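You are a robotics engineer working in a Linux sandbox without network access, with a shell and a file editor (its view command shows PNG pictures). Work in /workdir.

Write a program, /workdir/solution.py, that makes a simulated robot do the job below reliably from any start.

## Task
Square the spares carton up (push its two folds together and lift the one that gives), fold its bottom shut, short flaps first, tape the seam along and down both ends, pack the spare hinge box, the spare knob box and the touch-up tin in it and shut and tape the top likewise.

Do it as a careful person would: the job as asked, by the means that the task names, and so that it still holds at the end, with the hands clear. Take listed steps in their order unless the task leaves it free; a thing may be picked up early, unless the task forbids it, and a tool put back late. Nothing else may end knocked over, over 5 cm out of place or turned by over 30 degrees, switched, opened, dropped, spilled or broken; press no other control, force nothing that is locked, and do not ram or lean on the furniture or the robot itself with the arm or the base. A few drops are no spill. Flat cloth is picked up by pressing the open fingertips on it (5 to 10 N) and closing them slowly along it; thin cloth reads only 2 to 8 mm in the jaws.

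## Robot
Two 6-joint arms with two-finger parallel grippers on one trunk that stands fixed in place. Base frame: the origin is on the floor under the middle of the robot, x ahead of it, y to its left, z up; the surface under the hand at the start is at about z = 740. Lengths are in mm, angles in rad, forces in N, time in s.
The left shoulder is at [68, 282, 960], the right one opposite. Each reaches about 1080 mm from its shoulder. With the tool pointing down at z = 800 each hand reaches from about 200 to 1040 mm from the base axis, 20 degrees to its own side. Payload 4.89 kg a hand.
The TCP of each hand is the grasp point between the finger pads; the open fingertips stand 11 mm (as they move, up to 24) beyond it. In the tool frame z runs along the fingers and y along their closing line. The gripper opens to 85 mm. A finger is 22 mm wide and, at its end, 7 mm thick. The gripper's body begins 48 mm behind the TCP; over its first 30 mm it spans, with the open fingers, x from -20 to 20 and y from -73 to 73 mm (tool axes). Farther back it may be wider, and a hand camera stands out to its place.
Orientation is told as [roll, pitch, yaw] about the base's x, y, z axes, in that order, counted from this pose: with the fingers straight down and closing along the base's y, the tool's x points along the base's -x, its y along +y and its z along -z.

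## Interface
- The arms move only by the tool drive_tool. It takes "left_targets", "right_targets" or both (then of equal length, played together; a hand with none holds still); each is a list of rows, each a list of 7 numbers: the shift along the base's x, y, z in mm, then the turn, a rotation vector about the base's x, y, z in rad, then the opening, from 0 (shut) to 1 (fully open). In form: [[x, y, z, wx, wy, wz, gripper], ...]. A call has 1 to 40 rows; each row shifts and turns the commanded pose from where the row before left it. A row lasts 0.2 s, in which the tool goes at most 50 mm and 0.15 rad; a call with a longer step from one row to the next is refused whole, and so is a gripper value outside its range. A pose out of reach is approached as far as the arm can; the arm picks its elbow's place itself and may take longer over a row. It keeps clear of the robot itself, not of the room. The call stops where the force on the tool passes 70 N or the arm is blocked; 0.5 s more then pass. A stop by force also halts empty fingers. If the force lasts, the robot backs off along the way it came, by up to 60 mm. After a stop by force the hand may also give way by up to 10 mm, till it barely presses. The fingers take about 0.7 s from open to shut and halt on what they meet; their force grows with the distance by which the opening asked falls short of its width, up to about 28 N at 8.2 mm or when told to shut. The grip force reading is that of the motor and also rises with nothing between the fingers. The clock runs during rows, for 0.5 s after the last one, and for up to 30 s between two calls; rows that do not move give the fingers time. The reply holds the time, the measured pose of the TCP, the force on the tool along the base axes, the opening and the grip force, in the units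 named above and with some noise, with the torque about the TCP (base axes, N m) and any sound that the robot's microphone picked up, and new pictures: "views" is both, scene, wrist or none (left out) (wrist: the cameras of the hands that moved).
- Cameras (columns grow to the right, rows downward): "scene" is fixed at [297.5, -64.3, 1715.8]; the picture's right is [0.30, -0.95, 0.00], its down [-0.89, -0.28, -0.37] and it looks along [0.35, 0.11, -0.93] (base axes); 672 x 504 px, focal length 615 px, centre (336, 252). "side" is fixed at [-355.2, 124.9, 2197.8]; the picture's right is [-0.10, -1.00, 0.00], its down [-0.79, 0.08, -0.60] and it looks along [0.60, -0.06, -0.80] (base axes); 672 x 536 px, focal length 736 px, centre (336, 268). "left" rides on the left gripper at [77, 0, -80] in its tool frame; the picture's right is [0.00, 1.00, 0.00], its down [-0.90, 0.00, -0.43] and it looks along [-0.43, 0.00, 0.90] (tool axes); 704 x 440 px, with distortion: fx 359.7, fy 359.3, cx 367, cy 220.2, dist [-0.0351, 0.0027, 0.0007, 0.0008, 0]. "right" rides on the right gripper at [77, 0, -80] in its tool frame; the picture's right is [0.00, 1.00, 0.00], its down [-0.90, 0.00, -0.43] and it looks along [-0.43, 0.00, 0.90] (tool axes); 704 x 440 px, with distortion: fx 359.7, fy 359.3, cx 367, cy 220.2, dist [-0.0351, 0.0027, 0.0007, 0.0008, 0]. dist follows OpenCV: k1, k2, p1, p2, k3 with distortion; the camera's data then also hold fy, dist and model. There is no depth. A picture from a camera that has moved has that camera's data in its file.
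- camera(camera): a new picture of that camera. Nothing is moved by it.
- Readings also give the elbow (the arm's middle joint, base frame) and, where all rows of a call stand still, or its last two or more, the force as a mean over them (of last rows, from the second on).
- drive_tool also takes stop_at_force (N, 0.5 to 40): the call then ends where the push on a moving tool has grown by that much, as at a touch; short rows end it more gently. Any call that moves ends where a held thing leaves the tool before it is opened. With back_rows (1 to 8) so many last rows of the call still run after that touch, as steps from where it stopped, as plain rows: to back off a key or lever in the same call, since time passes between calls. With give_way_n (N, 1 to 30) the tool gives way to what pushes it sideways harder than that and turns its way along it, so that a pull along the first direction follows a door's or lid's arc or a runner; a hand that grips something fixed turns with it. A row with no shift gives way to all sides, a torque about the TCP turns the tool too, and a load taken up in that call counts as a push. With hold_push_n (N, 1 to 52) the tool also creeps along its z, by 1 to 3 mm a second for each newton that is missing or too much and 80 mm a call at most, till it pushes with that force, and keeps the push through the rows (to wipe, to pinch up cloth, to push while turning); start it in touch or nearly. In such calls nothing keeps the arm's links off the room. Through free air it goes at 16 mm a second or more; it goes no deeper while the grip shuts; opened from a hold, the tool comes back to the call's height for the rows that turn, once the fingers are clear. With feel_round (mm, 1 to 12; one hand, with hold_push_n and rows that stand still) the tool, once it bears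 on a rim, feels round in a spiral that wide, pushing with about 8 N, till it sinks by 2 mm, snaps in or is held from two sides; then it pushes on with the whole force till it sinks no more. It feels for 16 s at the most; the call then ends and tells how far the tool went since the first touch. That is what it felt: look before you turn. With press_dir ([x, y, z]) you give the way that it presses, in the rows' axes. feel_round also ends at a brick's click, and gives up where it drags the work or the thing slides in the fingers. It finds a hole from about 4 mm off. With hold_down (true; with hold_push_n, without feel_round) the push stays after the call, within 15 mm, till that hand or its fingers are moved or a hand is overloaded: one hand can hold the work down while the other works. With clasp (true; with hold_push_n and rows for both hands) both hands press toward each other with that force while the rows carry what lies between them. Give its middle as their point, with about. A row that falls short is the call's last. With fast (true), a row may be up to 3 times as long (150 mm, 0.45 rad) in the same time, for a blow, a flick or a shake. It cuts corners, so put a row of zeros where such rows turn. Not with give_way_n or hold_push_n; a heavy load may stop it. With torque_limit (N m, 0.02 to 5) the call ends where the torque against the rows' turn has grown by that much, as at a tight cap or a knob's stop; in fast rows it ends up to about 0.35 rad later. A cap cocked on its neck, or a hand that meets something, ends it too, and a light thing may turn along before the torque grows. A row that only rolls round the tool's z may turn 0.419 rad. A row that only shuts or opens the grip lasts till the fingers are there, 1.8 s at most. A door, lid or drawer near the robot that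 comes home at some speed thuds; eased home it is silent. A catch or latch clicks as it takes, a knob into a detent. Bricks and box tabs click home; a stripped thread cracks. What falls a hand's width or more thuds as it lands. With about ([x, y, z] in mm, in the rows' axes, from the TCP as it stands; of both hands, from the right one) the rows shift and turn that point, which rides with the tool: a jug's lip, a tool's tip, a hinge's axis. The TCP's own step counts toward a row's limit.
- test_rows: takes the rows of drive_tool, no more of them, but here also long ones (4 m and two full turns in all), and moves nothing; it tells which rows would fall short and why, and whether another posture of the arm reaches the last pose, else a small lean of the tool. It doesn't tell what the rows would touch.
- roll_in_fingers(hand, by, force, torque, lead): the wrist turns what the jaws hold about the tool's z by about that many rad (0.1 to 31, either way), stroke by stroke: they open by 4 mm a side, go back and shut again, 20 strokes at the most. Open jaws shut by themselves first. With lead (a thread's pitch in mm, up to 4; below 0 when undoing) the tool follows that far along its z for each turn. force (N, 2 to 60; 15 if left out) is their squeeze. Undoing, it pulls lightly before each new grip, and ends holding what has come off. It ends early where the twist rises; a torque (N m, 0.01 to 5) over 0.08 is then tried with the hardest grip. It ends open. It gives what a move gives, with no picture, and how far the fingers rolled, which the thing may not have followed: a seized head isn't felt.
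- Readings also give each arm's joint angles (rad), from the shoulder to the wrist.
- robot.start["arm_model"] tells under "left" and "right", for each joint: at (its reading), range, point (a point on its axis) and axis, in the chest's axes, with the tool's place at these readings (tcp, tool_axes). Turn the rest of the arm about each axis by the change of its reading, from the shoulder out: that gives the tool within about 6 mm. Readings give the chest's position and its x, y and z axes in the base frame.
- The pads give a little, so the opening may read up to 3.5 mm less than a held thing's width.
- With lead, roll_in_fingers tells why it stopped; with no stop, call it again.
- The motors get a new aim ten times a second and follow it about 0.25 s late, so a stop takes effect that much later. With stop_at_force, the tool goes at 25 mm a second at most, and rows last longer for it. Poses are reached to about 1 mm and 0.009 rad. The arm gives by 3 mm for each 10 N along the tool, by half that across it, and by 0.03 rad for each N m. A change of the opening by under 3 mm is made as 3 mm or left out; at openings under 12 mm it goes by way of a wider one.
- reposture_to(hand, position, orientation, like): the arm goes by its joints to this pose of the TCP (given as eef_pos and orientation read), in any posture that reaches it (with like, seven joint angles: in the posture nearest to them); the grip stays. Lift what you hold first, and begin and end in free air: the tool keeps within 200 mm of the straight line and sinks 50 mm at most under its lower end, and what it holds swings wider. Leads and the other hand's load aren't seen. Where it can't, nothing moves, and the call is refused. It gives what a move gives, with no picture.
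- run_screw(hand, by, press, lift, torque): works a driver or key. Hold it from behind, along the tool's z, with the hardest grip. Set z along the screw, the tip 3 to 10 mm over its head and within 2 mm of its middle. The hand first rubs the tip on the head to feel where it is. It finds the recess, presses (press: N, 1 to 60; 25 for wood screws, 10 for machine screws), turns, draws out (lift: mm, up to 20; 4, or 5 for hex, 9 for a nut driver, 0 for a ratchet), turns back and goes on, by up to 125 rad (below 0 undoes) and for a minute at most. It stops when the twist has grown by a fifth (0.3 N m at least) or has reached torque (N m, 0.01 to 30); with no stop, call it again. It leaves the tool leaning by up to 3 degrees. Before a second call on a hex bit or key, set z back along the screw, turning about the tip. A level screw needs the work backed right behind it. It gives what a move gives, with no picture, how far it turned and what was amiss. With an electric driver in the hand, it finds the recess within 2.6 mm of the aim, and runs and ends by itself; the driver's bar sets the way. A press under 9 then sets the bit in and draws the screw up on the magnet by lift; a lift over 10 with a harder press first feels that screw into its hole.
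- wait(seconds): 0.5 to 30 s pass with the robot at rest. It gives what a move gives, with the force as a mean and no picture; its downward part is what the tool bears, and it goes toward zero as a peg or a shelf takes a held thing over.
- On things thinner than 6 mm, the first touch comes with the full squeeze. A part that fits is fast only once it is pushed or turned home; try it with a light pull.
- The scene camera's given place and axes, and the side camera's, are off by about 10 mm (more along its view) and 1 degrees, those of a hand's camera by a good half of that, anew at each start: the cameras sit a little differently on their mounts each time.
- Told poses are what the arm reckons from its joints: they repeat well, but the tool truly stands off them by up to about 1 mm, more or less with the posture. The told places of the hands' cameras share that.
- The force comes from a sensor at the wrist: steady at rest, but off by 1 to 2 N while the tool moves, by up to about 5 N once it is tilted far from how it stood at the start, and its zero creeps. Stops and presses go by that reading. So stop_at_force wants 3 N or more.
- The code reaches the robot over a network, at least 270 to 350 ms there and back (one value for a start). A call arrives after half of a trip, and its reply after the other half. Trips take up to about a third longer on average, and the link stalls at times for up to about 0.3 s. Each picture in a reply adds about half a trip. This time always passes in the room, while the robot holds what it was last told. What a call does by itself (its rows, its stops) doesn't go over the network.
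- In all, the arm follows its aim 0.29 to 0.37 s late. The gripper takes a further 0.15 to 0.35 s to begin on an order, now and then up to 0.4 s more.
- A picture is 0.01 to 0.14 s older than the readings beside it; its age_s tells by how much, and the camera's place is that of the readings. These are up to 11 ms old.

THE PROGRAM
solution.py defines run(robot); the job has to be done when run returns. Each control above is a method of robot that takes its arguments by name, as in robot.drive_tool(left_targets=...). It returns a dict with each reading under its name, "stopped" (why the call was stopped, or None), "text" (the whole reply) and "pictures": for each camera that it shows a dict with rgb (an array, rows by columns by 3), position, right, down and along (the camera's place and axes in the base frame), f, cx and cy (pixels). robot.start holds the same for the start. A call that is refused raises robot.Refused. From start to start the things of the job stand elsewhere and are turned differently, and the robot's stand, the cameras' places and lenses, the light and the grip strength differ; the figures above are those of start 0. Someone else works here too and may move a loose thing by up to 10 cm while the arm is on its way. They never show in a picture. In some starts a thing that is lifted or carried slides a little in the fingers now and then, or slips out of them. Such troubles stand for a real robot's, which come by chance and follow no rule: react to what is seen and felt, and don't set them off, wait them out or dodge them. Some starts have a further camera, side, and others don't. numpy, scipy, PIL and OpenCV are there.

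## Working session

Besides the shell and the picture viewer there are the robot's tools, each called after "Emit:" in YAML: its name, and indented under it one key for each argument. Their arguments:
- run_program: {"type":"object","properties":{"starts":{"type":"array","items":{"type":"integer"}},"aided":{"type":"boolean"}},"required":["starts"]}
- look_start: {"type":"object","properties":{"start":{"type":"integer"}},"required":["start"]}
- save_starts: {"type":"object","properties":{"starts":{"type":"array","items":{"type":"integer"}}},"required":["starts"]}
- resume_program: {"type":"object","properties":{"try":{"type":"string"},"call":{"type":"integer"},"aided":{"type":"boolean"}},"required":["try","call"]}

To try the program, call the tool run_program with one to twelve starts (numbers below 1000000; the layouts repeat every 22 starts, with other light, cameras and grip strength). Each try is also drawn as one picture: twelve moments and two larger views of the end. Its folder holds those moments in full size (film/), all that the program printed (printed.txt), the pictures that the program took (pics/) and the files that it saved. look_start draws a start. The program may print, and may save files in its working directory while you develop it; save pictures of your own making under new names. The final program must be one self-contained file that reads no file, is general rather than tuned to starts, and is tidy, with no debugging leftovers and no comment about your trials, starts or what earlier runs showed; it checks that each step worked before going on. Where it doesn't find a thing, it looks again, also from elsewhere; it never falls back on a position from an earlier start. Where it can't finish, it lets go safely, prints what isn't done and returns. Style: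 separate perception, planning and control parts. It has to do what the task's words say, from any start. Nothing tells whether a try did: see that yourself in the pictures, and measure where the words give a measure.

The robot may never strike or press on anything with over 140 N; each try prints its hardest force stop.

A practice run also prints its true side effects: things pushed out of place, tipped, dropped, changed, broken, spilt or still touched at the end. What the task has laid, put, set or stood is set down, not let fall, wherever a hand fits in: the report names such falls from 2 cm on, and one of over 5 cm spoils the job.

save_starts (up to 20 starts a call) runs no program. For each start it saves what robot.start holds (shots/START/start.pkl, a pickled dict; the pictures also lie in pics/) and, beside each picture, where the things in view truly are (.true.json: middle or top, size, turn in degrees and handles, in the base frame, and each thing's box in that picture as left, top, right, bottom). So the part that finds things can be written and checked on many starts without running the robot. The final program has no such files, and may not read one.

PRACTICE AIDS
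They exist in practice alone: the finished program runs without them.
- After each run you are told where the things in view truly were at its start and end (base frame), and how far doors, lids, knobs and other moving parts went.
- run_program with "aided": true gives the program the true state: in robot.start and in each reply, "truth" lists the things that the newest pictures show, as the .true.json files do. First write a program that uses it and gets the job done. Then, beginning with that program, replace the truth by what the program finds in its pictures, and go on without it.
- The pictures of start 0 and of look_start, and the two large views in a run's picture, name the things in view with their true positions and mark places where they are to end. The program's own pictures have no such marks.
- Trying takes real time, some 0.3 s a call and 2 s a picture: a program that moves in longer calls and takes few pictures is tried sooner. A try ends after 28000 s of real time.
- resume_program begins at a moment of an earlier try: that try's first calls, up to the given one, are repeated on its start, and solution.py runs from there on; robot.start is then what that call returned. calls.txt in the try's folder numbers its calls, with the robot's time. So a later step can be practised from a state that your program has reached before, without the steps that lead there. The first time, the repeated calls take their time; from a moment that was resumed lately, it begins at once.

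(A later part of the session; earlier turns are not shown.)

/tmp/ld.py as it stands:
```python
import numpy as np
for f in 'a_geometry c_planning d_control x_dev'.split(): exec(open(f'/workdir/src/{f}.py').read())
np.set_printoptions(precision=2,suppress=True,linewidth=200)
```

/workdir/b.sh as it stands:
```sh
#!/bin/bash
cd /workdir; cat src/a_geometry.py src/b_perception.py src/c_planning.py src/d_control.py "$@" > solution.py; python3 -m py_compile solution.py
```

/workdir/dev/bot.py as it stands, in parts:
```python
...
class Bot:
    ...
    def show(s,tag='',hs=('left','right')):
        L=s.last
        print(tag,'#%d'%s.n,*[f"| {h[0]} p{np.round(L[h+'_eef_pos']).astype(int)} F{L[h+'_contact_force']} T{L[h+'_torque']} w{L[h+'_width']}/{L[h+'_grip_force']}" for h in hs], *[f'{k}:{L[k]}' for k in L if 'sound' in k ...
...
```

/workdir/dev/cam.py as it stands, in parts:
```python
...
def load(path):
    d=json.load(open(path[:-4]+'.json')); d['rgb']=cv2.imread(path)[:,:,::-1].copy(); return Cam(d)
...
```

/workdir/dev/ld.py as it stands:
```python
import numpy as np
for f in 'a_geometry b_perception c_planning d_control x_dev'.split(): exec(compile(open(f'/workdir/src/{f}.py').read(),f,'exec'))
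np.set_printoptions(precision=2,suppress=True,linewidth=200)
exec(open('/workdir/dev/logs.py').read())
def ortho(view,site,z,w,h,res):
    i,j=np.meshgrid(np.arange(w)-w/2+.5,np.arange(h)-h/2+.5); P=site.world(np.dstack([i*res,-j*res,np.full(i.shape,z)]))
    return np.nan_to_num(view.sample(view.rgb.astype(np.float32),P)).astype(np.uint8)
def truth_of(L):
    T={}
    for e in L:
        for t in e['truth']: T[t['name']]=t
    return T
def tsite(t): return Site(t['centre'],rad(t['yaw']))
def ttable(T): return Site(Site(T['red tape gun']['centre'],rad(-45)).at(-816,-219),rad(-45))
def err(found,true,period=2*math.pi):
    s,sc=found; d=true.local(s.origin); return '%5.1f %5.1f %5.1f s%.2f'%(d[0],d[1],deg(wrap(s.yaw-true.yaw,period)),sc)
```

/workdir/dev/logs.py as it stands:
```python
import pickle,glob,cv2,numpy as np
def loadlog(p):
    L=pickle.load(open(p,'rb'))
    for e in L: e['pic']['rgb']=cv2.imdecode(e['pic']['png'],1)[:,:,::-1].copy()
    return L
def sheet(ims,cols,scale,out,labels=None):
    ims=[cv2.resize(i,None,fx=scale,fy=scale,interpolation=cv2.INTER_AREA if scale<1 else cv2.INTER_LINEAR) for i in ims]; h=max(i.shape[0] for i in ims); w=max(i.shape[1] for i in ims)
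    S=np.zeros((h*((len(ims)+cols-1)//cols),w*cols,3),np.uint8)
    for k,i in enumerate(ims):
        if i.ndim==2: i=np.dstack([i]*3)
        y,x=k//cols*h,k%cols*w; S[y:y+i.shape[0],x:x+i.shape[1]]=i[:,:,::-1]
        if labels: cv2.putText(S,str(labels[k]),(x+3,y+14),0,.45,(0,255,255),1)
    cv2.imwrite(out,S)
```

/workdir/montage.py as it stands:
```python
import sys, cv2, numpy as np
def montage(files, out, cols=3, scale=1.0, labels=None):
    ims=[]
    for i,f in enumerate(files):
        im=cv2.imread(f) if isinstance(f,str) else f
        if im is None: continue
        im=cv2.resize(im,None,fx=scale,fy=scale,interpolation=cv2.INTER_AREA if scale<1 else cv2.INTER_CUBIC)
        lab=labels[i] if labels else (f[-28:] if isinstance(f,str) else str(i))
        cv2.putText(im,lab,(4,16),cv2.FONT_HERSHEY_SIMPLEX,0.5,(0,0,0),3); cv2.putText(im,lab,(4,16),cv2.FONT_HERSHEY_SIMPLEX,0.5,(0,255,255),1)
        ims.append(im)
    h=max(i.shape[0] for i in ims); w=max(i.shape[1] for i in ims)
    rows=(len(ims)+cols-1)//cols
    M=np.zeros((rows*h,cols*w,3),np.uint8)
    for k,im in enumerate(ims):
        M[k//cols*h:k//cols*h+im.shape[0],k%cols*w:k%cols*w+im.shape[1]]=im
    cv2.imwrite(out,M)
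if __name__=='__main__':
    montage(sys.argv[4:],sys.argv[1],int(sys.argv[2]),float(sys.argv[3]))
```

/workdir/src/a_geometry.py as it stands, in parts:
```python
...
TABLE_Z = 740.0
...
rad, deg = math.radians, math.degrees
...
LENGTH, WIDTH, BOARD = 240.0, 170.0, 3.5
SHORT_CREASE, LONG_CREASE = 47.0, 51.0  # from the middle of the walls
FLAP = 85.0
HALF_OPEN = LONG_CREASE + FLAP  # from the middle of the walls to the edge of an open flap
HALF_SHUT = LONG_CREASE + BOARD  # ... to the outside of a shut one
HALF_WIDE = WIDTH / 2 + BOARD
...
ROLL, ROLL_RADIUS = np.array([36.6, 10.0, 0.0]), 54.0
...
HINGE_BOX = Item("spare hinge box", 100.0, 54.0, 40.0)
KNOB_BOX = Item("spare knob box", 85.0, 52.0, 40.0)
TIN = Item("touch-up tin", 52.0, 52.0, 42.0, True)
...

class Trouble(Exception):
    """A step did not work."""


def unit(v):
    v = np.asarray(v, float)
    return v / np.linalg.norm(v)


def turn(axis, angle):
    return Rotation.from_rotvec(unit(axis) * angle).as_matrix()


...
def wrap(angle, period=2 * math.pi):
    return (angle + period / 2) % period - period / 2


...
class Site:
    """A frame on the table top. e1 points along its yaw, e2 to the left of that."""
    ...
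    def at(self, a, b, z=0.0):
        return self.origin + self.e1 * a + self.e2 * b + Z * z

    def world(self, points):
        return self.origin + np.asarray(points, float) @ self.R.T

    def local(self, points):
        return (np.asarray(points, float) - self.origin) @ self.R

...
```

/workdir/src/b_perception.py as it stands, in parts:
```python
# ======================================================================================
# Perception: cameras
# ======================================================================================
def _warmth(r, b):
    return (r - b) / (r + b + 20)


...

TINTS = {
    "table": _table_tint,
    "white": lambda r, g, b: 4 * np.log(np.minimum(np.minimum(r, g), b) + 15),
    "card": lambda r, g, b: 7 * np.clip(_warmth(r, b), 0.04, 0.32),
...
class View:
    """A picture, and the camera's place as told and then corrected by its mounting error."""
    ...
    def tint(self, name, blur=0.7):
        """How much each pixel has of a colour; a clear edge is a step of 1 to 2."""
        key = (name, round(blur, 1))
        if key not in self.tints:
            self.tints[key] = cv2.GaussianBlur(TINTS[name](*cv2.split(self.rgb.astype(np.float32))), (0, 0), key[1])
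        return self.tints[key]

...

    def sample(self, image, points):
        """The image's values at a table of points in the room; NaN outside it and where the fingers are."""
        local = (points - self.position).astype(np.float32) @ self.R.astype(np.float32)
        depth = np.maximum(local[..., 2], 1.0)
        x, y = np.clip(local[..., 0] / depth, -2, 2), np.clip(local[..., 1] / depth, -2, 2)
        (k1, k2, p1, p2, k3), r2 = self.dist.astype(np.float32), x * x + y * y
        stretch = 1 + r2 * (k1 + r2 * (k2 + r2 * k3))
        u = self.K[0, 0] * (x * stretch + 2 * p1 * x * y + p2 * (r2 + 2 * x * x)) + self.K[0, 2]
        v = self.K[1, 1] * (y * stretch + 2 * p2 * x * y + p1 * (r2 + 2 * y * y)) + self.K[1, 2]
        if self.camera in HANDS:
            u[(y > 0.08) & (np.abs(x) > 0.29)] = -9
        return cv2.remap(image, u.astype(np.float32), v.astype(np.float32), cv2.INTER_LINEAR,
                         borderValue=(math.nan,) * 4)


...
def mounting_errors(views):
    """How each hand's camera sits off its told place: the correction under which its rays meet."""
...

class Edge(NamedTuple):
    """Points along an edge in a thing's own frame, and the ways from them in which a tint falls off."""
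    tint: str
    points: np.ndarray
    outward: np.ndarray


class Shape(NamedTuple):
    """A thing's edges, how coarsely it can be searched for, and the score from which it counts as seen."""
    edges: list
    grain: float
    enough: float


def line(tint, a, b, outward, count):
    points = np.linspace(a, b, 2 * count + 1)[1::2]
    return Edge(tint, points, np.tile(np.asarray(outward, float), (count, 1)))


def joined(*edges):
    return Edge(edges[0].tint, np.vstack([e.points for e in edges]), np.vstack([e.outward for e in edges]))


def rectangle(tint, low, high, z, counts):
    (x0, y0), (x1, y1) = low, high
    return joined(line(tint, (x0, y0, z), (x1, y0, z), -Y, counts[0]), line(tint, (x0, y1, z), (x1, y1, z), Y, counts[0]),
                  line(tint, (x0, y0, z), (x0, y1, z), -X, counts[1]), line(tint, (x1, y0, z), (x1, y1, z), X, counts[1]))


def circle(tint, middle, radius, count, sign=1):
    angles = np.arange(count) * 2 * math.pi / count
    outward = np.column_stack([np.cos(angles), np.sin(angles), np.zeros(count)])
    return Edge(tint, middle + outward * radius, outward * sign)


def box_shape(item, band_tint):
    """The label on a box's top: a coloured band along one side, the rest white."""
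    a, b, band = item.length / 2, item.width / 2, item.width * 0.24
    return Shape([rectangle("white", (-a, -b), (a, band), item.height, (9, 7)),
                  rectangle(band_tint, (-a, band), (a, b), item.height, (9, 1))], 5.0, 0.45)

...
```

View /workdir/v/a.png

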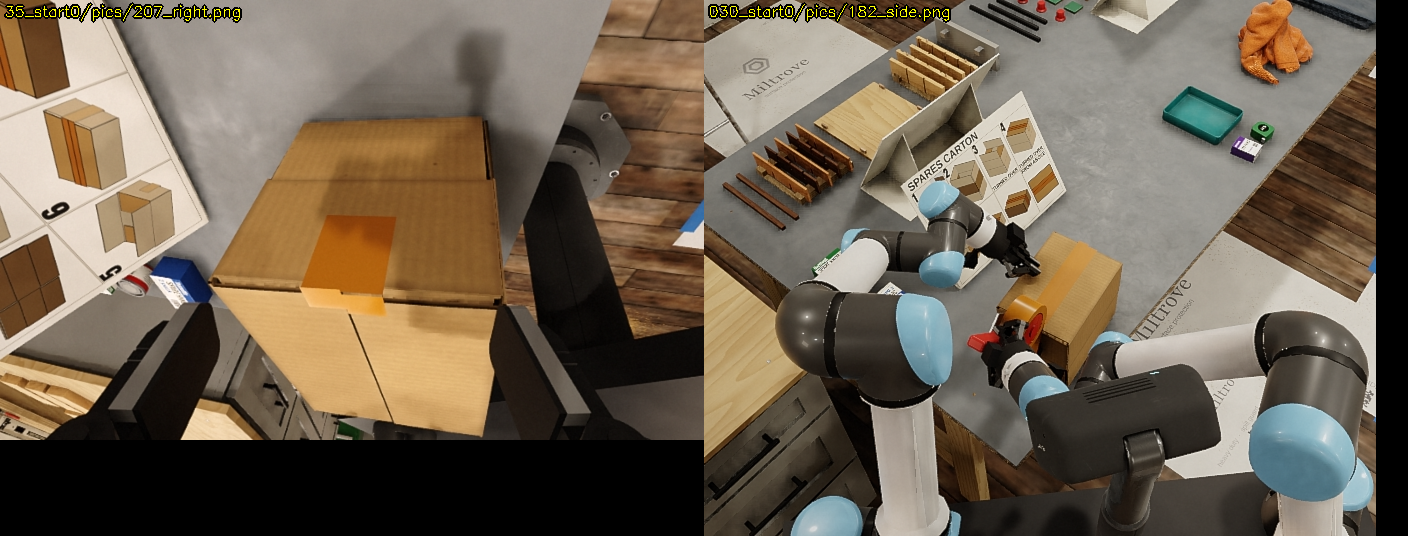

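```bash
cd /workdir && cp -r src src_ctx4 && python3 - <<'E'
s=open('src/b_perception.py').read()
head=s[:s.index('class Edge(NamedTuple)')]
head=head.replace('''TINTS = {
    "table": _table_tint,''','''TINTS = {
    "table": _table_tint,
    "warm": lambda r, g, b: _warmth(r, b),''')
head=head.replace('''    def sample(self, image, points):''','''    def sees(self, points):
        return np.isfinite(self.sample(self.tint("warm"), points[None])[0])

    def sample(self, image, points):''')
head=head.replace('''# ======================================================================================
# Perception: finding things by their outlines''','''class Eyes:
    """Takes pictures, and knows how the hands' cameras sit on their mounts."""

    def __init__(self, robot):
        self.robot, self.errors = robot, {}
        self.fixed_cameras = [camera for camera in ("scene", "side") if camera in robot.start["pictures"]]

    def view(self, camera):
        picture = self.robot.camera(camera=camera)["pictures"][camera]
        return View(camera, picture, self.errors.get(camera, np.zeros(6)))

    def calibrate(self, views):
        """Learns the mounting errors from these views and returns them corrected."""
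        self.errors = mounting_errors(views)
        return [View(view.camera, view.picture, self.errors[view.camera]) for view in views]


# ======================================================================================
# Perception: finding things by their outlines''')
tail='''class Edge(NamedTuple):
    """Points along an edge in a thing's own frame, and the ways from them in which a tint falls off."""
    tint: str
    points: np.ndarray
    outward: np.ndarray


class Shape(NamedTuple):
    """A thing's edges, how coarsely it can be searched for, and the score from which it counts as seen."""
    edges: list
    grain: float
    enough: float

    def seen_from(self, view, site):
        return self.edges

    def lifted(self, height):
        return self._replace(edges=[edge._replace(points=edge.points + Z * height) for edge in self.edges])


class Solid(NamedTuple):
    """A shape of card panels (four corners each), whose outline depends on where it is seen from."""
    panels: np.ndarray
    grain: float = 9.0
    enough: float = 0.4

    def hides(self, eye, points):
        """Whether the lines of sight to these points meet a panel."""
        corner, a, b = (self.panels[:, 0], self.panels[:, 1] - self.panels[:, 0], self.panels[:, 3] - self.panels[:, 0])
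        normal, rays = np.cross(a, b), points - eye
        share = ((corner - eye) * normal).sum(axis=1) / (rays @ normal.T + 1e-9)
        spots, inside = eye + rays[:, None] * share[..., None] - corner, True
        for side in (a, b):
            length = np.linalg.norm(side, axis=1)
            inside &= np.abs((spots * side).sum(axis=2) / length - length / 2) < length / 2 + 2
        return inside.any(axis=1)

    def seen_from(self, view, site):
        eye, points, outward = site.local(view.position), [], []
        for panel in self.panels:
            for a, b in zip(panel, np.roll(panel, 1, axis=0)):
                across = unit(np.cross(b - a, a - eye))
                edge = line("card", a, b, across * np.sign(across @ (a - panel.mean(axis=0))),
                            round(np.linalg.norm(b - a) / 16))
                points.append(edge.points)
                outward.append(edge.outward)
        points, outward = np.vstack(points), np.vstack(outward)
        keep = ~self.hides(eye, points + 4 * outward) & self.hides(eye, points - 4 * outward)
        keep &= view.sees(site.world(points))
        return [Edge("card", points[keep], outward[keep])] if keep.any() else []


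def line(tint, a, b, outward, count):
    points = np.linspace(a, b, 2 * count + 1)[1::2]
    return Edge(tint, points, np.tile(np.asarray(outward, float), (count, 1)))


def joined(*edges):
    return Edge(edges[0].tint, np.vstack([e.points for e in edges]), np.vstack([e.outward for e in edges]))


def rectangle(tint, low, high, z, counts):
    (x0, y0), (x1, y1) = low, high
    return joined(line(tint, (x0, y0, z), (x1, y0, z), -Y, counts[0]), line(tint, (x0, y1, z), (x1, y1, z), Y, counts[0]),
                  line(tint, (x0, y0, z), (x0, y1, z), -X, counts[1]), line(tint, (x1, y0, z), (x1, y1, z), X, counts[1]))


def circle(tint, middle, radius, count, sign=1):
    angles = np.arange(count) * 2 * math.pi / count
    outward = np.column_stack([np.cos(angles), np.sin(angles), np.zeros(count)])
    return Edge(tint, middle + outward * radius, outward * sign)


def box_shape(item, band_tint):
    """The label on a box's top: a coloured band along one side, the rest white."""
    a, b, band = item.length / 2, item.width / 2, item.width * 0.24
    return Shape([rectangle("white", (-a, -b), (a, band), item.height, (9, 7)),
                  rectangle(band_tint, (-a, band), (a, b), item.height, (9, 1))], 5.0, 0.5)


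def lid_shape(item):
    """The dark groove round a tin's lid."""
    top = Z * item.height
    return Shape([joined(circle("white", top, 22.0, 24, -1), circle("white", top, 19.0, 24))], 1.5, 0.55)


def carton_shape(form):
    """The carton's walls and flaps as they are in this form."""
    foot = np.array([[-LENGTH, -WIDTH, 0], [LENGTH, -WIDTH, 0]]) / 2
    corners = np.vstack([foot, foot[::-1] + turn(Z, rad(form.skew)) @ X * WIDTH])
    panels = []
    for side, (a, b) in enumerate(zip(corners, np.roll(corners, -1, axis=0))):
        along = unit(b - a)
        out, crease = np.cross(along, Z), SHORT_CREASE if side % 2 else LONG_CREASE
        ends = np.array([a - along * BOARD, b + along * BOARD]) + out * BOARD
        panels.append([*(ends - Z * crease), *(ends[::-1] + Z * crease)])
        for up, bends in ((Z, form.upper), (-Z, form.lower)):
            bend = rad(bends[1 - side % 2])
            root = np.array([a + along * 2, b - along * 2]) + up * crease + (out * math.cos(bend) + up * math.sin(bend)) * BOARD
            panels.append([*root, *(root[::-1] + (up * math.cos(bend) - out * math.sin(bend)) * FLAP)])
    roll = turn(X, math.pi / 2) if form.lying else np.eye(3)
    return Solid(np.array(panels) @ roll.T + Z * form.middle)


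TABLE_SHAPE = Shape([joined(*(edge for far in (200, 650) for edge in (
    line("table", (20, 0, 0), (far, 0, 0), -Y, 20), line("table", (0, 20, 0), (0, far, 0), -X, 20))))], 10.0, 0.3)
ITEM_SHAPES = {HINGE_BOX: box_shape(HINGE_BOX, "blue"), KNOB_BOX: box_shape(KNOB_BOX, "green"), TIN: lid_shape(TIN)}
GUN_SHAPE = Shape([joined(circle("red", ROLL + Z * 54, 36.5, 24),
                          rectangle("red", (-152.5, -27.5), (-23, -5.5), 42, (14, 4)))], 7.0, 0.55)
FLAT_SHAPE = Shape([joined(*(edge for side in (-1, 1) for edge in (
    line("card", (-117, side * 55, 7), (-117, side * HALF_OPEN, 7), -X, 12),
    line("card", (291, side * 55, 9), (291, side * HALF_OPEN, 9), X, 12),
    line("card", (-117, side * HALF_OPEN, 5), (48, side * HALF_OPEN, 5), Y * side, 10),
    line("card", (54, side * HALF_OPEN, 14), (291, side * HALF_OPEN, 14), Y * side, 14))))], 12.0, 0.4)


def pixel_size(view, edge, place):
    middle = np.array([place[0], place[1], TABLE_Z + edge.points[:, 2].mean()])
    return float(np.linalg.norm(middle - view.position)) / view.K[0, 0]


def outline_scores(sights, places, spread, gain=1.0):
    """How well pairs of a view and an edge bear out each place (x, y, yaw): 1 if all of the edges show.

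    Each edge point is judged by the tint at this distance to either side of it.
    """
    if len(places) > 10000:
        return np.concatenate([outline_scores(sights, part, spread, gain)
                               for part in np.array_split(places, len(places) // 5000)])
    x, y, yaw = places.T[:, :, None].astype(np.float32)
    c, s = np.cos(yaw), np.sin(yaw)

    def tints(view, edge, side):
        a, b, z = (edge.points + edge.outward * side * spread).T.astype(np.float32)
        points = np.stack([x + c * a - s * b, y + s * a + c * b, np.broadcast_to(TABLE_Z + z, (len(x), len(z)))], axis=-1)
        blur = max(0.7, 0.35 * spread / pixel_size(view, edge, places.mean(axis=0)))
        return view.sample(view.tint(edge.tint, blur), points)

    steps = np.hstack([tints(view, edge, -1) - tints(view, edge, 1) for view, edge in sights])
    return np.nan_to_num(np.tanh(gain * steps)).mean(axis=1)


class Sighting(NamedTuple):
    site: Site
    score: float


def locate(views, shape, near, reach, swing):
    """The best place for a shape within reach (along e1, along e2) and swing (of yaw) of a site."""
    sights = [(view, edge) for view in views for edge in shape.seen_from(view, near)]
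    if not sights:
        return Sighting(near, 0.0)
    size = max(np.linalg.norm(edge.points[:, :2], axis=1).max() for _, edge in sights)

    def grid(extents, step):
        ranges = [np.linspace(-extent, extent, 2 * math.ceil(extent * scale / step) + 1)
                  for extent, scale in zip(extents, (1, 1, size))]
        return np.array(np.meshgrid(*ranges)).reshape(3, -1).T

    places = grid((*np.broadcast_to(reach, 2), swing), 1.4 * shape.grain)
    places = places @ near.R.T + (*near.origin[:2], near.yaw)
    scores, found = outline_scores(sights, places, shape.grain), []
    for _ in range(6):
        place = places[np.argmax(scores)]
        scores[np.linalg.norm((places - place) * (1, 1, size), axis=1) < 3 * shape.grain] = -1
        finest = min(shape.grain, max(1.0, 1.5 * min(pixel_size(*sight, place) for sight in sights)))
        for step in shape.grain * 0.6 ** np.arange(1, math.log(0.15 * finest / shape.grain, 0.6) + 1):
            nearby = place + grid((2 * step, 2 * step, 2 * step / size * (swing > 0)), step * 1.01)
            place = nearby[np.argmax(outline_scores(sights, nearby, max(finest, 1.3 * step), 0.4))]
        found.append((outline_scores(sights, place[None], min(shape.grain, 2 * finest))[0], tuple(place)))
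    score, place = max(found)
    return Sighting(Site(place[:2], wrap(place[2])), float(score))


def bare_stretches(views, site, middle):
    """The names of the parts of the seam that show no tape: tape is of a deeper colour than the card beside it."""
    top, end, bare = middle + HALF_SHUT, LENGTH / 2 + BOARD, []
    parts = {"the right end": ((end, 0, top - 10), (end, 0, top - 48), X, 8),
             "the top": ((end - 5, 0, top), (5 - end, 0, top), Z, 24),
             "the left end": ((-end, 0, top - 10), (-end, 0, top - 48), -X, 8)}
    for name, part in parts.items():
        edge, depths = line("warm", *part), []
        for view in views:
            if (site.local(view.position) - edge.points[0]) @ edge.outward[0] > 0:
                points = site.world(edge.points[:, None] + np.outer([-12, -7, 7, 12, -42, -36, 36, 42], Y))
                warmth = view.sample(view.tint("warm"), points)
                depths.append(warmth[:, :4].mean(axis=1) - warmth[:, 4:].mean(axis=1))
        if not depths or (np.nan_to_num(depths).max(axis=0) < 0.07).any():
            bare.append(name)
    return bare


'''
open('src/b_perception.py','w').write(head+tail)
s=open('src/a_geometry.py').read()
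s=s.replace('''class Trouble(Exception):''','''class Form(NamedTuple):
    """How the opened carton is at one stage of the job. Angles are in degrees."""
    middle: float  # the height of the middle of its walls
    top: float
    upper: tuple = (0, 0)  # how far the short and the long flaps are bent in
    lower: tuple = (0, 0)
    lying: bool = False  # on a long wall, with the upper flaps toward the robot
    skew: float = 90.0  # between its walls


SPRUNG, SHUT = (90, 46), (90, 90)
TUBES = tuple(Form(HALF_WIDE, 180.0, lying=True, skew=skew) for skew in range(38, 80, 8))
UPTURNED_OPEN = Form(HALF_OPEN, 2 * HALF_OPEN)
UPTURNED_FOLDED = UPTURNED_OPEN._replace(upper=SPRUNG)
UPTURNED_SHUT = Form(HALF_OPEN, HALF_OPEN + HALF_SHUT, upper=SHUT)
ON_ITS_SIDE = Form(HALF_WIDE, 2 * HALF_WIDE, lower=SHUT, lying=True)
UPRIGHT_OPEN = Form(HALF_SHUT, HALF_SHUT + HALF_OPEN, lower=SHUT)
UPRIGHT_FOLDED = UPRIGHT_OPEN._replace(upper=SPRUNG)
UPRIGHT_SHUT = Form(HALF_SHUT, 2 * HALF_SHUT, SHUT, SHUT)


class Trouble(Exception):''')
open('src/a_geometry.py','w').write(s)
E
cat > /tmp/t.py <<'E'
exec(open('/workdir/dev/ld.py').read()); cal=pickle.load(open('/tmp/cal.pkl','rb')); import time,json
G={int(k):Site(v,rad(55)) for k,v in json.load(open('gunpos.json')).items()}
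for k in range(40):
    st=pickle.load(open(f'shots/{k}/start.pkl','rb')); 
    if k%22 not in G: G[11]=Site((976,-397),rad(55))
    if k%22 not in G: continue
    tr=Site(Site(G[k%22].origin,rad(-45)).at(-816,-219),rad(-45)); o=[]
    for c in ('scene','side'):
        if c in st['pictures']: o.append(err(locate([View(c,st['pictures'][c])],TABLE_SHAPE,Site((300,0),rad(-45)),250,rad(12)),tr))
    print(k,' | '.join(o))
E
python3 /tmp/t.py | paste - - | cut -c1-150
```

```text
0   6.4  -7.4   0.0 s0.76 | -14.1   2.7   0.7 s0.51	1   1.7  15.3   0.6 s0.84 |   3.1 169.6  -1.0 s0.60
2  -7.2  11.0  -0.4 s0.83 | -18.2  -1.1   0.3 s0.70	3   7.8 259.5  -0.0 s0.66 |   1.8 237.3   0.8 s0.62
4   2.9   6.1   1.0 s0.79 |  -4.8  12.8  -0.2 s0.87	5  16.3  21.2  -0.3 s0.60 |   5.4   1.1  -0.2 s0.66
6   7.2   7.0   0.9 s0.78 |  17.5 -10.7   1.0 s0.71	7  13.4  14.8  -0.7 s0.82 |  -2.0  17.0  -0.6 s0.71
8   7.5 -11.6   1.3 s0.83 | -12.4  -4.5  -0.2 s0.77	9   1.9  -4.7   0.3 s0.86 |  24.2 294.8   0.2 s0.45
10 -10.3  13.2  -0.0 s0.66 |  17.3   7.8  -0.4 s0.76	11  -6.4   6.5   0.4 s0.65 |  10.0  19.3   0.7 s0.62
12   7.9   3.4  -0.5 s0.61 |  -2.3   7.8   0.0 s0.81	13  -5.5 124.8   1.0 s0.68 |   2.7  13.3  -0.4 s0.58
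14  10.7  11.0  -0.2 s0.75 | -23.4  10.0  -0.1 s0.78	15  -2.2  -7.4   0.4 s0.82 |  -9.9  11.1  -1.0 s0.73
16   0.5  20.2  -0.8 s0.76 | -59.0   9.1   0.6 s0.72	17   4.6  14.0   0.7 s0.58 |   6.6 142.9  -0.0 s0.45
18 -17.6   4.9   0.9 s0.68 |  12.4  43.6   0.4 s0.59	19   8.1  -1.6   1.1 s0.75 | -13.9   0.3  -0.0 s0.82
20  -9.0 126.8   0.2 s0.65 |   2.0  19.9   0.4 s0.72	21  10.3  10.7   0.1 s0.85 |  -4.8  15.2  -1.0 s0.84
22 -24.9  14.3  -0.5 s0.80 | -16.2  -3.6   0.3 s0.65	23   6.8  15.4  -0.2 s0.77 | -16.5  13.4   0.1 s0.79
24  -9.1 -11.7   0.3 s0.94 |   4.3 200.5  -0.9 s0.57	25   7.5  10.2  -0.1 s0.83 |  -4.7  10.7   0.0 s0.66
26 -12.4  28.2  -0.3 s0.83 | -14.6   9.8   0.1 s0.50	27   4.1  13.1  -0.2 s0.82 |  -4.6   8.2  -0.2 s0.68
28  -6.7   8.0  -0.1 s0.73 |  -0.8   6.4   0.4 s0.74	29 -23.3  36.4  -0.6 s0.71 |   3.2   6.8  -0.0 s0.77
30 -21.5   0.1   0.5 s0.63 |  -4.2   5.6  -0.5 s0.73	31  -0.3  20.1   0.4 s0.79 |  -7.4  13.6   0.2 s0.74
32   6.0  13.1  -0.3 s0.89 |   1.7  -4.0   0.5 s0.79	33 -12.9  28.1  -0.1 s0.58 | 209.8  13.0  -0.8 s0.38
34   2.6  16.8  -0.4 s0.83 | 170.8  -6.4  -0.5 s0.47	35  25.6  -4.7   1.0 s0.73 |  35.4 122.9  -1.1 s0.55
36   5.8  13.8  -0.2 s0.83 |  -0.5   3.7   0.2 s0.81	37 -14.3   9.7   1.0 s0.81 |   4.1  16.5  -0.0 s0.61
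38 -11.0  15.9   0.2 s0.75 |  32.1  27.2  -0.1 s0.77	39  -0.6 -20.0   1.0 s0.92 |  11.8   7.0   0.4 s0.88
```

```bash
cd /workdir && python3 - <<'E'
s=open('src/b_perception.py').read()
old=s[s.index('TABLE_SHAPE ='):s.index('ITEM_SHAPES =')]
new='''TABLE_SHAPE = Shape([joined(*(edge for along, out in ((X, -Y), (Y, -X)) for edge in (
    line("table", along * 20, along * 200, out, 16), line("table", along * 20, along * 650, out, 24),
    line("table", along * -15, along * -130, -out, 16))))], 10.0, 0.25)  # the edges must end at the corner
'''
open('src/b_perception.py','w').write(s.replace(old,new))
E
python3 /tmp/t.py | paste - - | cut -c1-150
```

```text
0   6.6  -7.5   0.1 s0.54 | -14.3   3.6   0.6 s0.38	1   1.7  15.7   0.6 s0.60 |   2.6 165.1  -1.0 s0.41
2  -7.2  10.6  -0.3 s0.57 | -18.2  -1.8   0.4 s0.55	3   9.1  18.8   0.1 s0.38 |  -1.1 243.3   0.2 s0.43
4   2.2   6.4   0.8 s0.55 |  -4.8  12.7  -0.2 s0.62	5  16.5  20.7  -0.2 s0.42 |   5.4   1.1  -0.1 s0.47
6   7.4   7.1   0.9 s0.53 |  16.6  -8.6   0.5 s0.50	7  14.9  13.4  -0.2 s0.56 |  -1.7  16.6  -0.5 s0.52
8   7.5 -11.5   1.3 s0.58 | -12.2  -4.6  -0.2 s0.55	9   1.7  -4.4   0.3 s0.60 | 169.1 262.9  13.0 s0.35
10 -10.6  13.4  -0.1 s0.47 |  17.1   7.8  -0.4 s0.55	11  -6.8   6.9   0.3 s0.46 |   9.4  20.5   0.5 s0.42
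12   8.0   3.5  -0.5 s0.42 |  -2.5   8.0   0.0 s0.58	13  -5.6 125.3   1.0 s0.46 |   2.7  13.3  -0.4 s0.44
14  11.3  11.0  -0.2 s0.51 | -23.6   9.1  -0.1 s0.54	15  -0.3  -9.8   1.0 s0.58 |  -8.6   8.3  -0.2 s0.50
16   0.3  20.3  -0.9 s0.53 | -57.8   8.6   0.8 s0.49	17   4.4  14.2   0.6 s0.42 |   6.8 142.2   0.0 s0.32
18 -17.6   5.3   0.8 s0.46 |  12.4  46.9   0.4 s0.42	19   8.0  -1.5   1.0 s0.49 | -14.4   0.1  -0.1 s0.57
20  -8.9 131.2   0.2 s0.49 |   2.1  19.8   0.4 s0.53	21  10.6  10.6   0.1 s0.61 |  -2.2  11.4  -0.3 s0.59
22 -25.1  14.7  -0.6 s0.55 | -16.4  -3.5   0.2 s0.45	23   6.8  15.4  -0.2 s0.51 | -16.6  13.7   0.2 s0.54
24  -9.7 -11.1   0.2 s0.68 |   1.3  -9.4  -0.9 s0.39	25   7.5  10.5  -0.1 s0.58 |  -5.3  12.0  -0.2 s0.45
26 -12.7  28.2  -0.4 s0.59 | -16.0  10.4  -0.0 s0.39	27   4.5  13.0  -0.1 s0.57 |  -4.6   8.2  -0.2 s0.50
28  -6.5   8.0  -0.0 s0.51 |  -1.3   6.2   0.3 s0.51	29 -23.1  36.4  -0.5 s0.50 |   3.2   7.3  -0.1 s0.54
30 -21.5  -0.0   0.5 s0.46 |  -4.0   5.4  -0.5 s0.51	31  -0.1  19.8   0.5 s0.54 |  -7.1  12.5   0.4 s0.54
32   5.9  13.2  -0.3 s0.63 |   1.4  -4.4   0.5 s0.56	33 -12.7  28.3  -0.0 s0.43 | 334.2   9.2  -0.3 s0.34
34   2.5  17.0  -0.4 s0.57 | 124.0  -6.1  -0.5 s0.31	35  24.3  -3.4   0.5 s0.49 |  38.6  30.4   0.1 s0.36
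36   5.5  13.9  -0.2 s0.59 |  -0.6   3.7   0.2 s0.58	37 -13.8   9.5   1.0 s0.55 |   4.1  16.3   0.0 s0.44
38  -9.1  14.7   0.7 s0.52 |  31.9  27.2  -0.1 s0.53	39  -0.6 -20.1   1.0 s0.64 |  11.6   7.2   0.4 s0.63
```

```bash
cd /workdir && python3 montage.py v/a.png 3 .8 shots/13/pics/000_scene.png shots/20/pics/000_scene.png shots/35/pics/000_scene.png && grep -n "TABLE_SHAPE" -A3 src/b_perception.py
```

```text
240:TABLE_SHAPE = Shape([joined(*(edge for along, out in ((X, -Y), (Y, -X)) for edge in (
241-    line("table", along * 20, along * 200, out, 16), line("table", along * 20, along * 650, out, 24),
242-    line("table", along * -15, along * -130, -out, 16))))], 10.0, 0.25)  # the edges must end at the corner
243-ITEM_SHAPES = {HINGE_BOX: box_shape(HINGE_BOX, "blue"), KNOB_BOX: box_shape(KNOB_BOX, "green"), TIN: lid_shape(TIN)}
```

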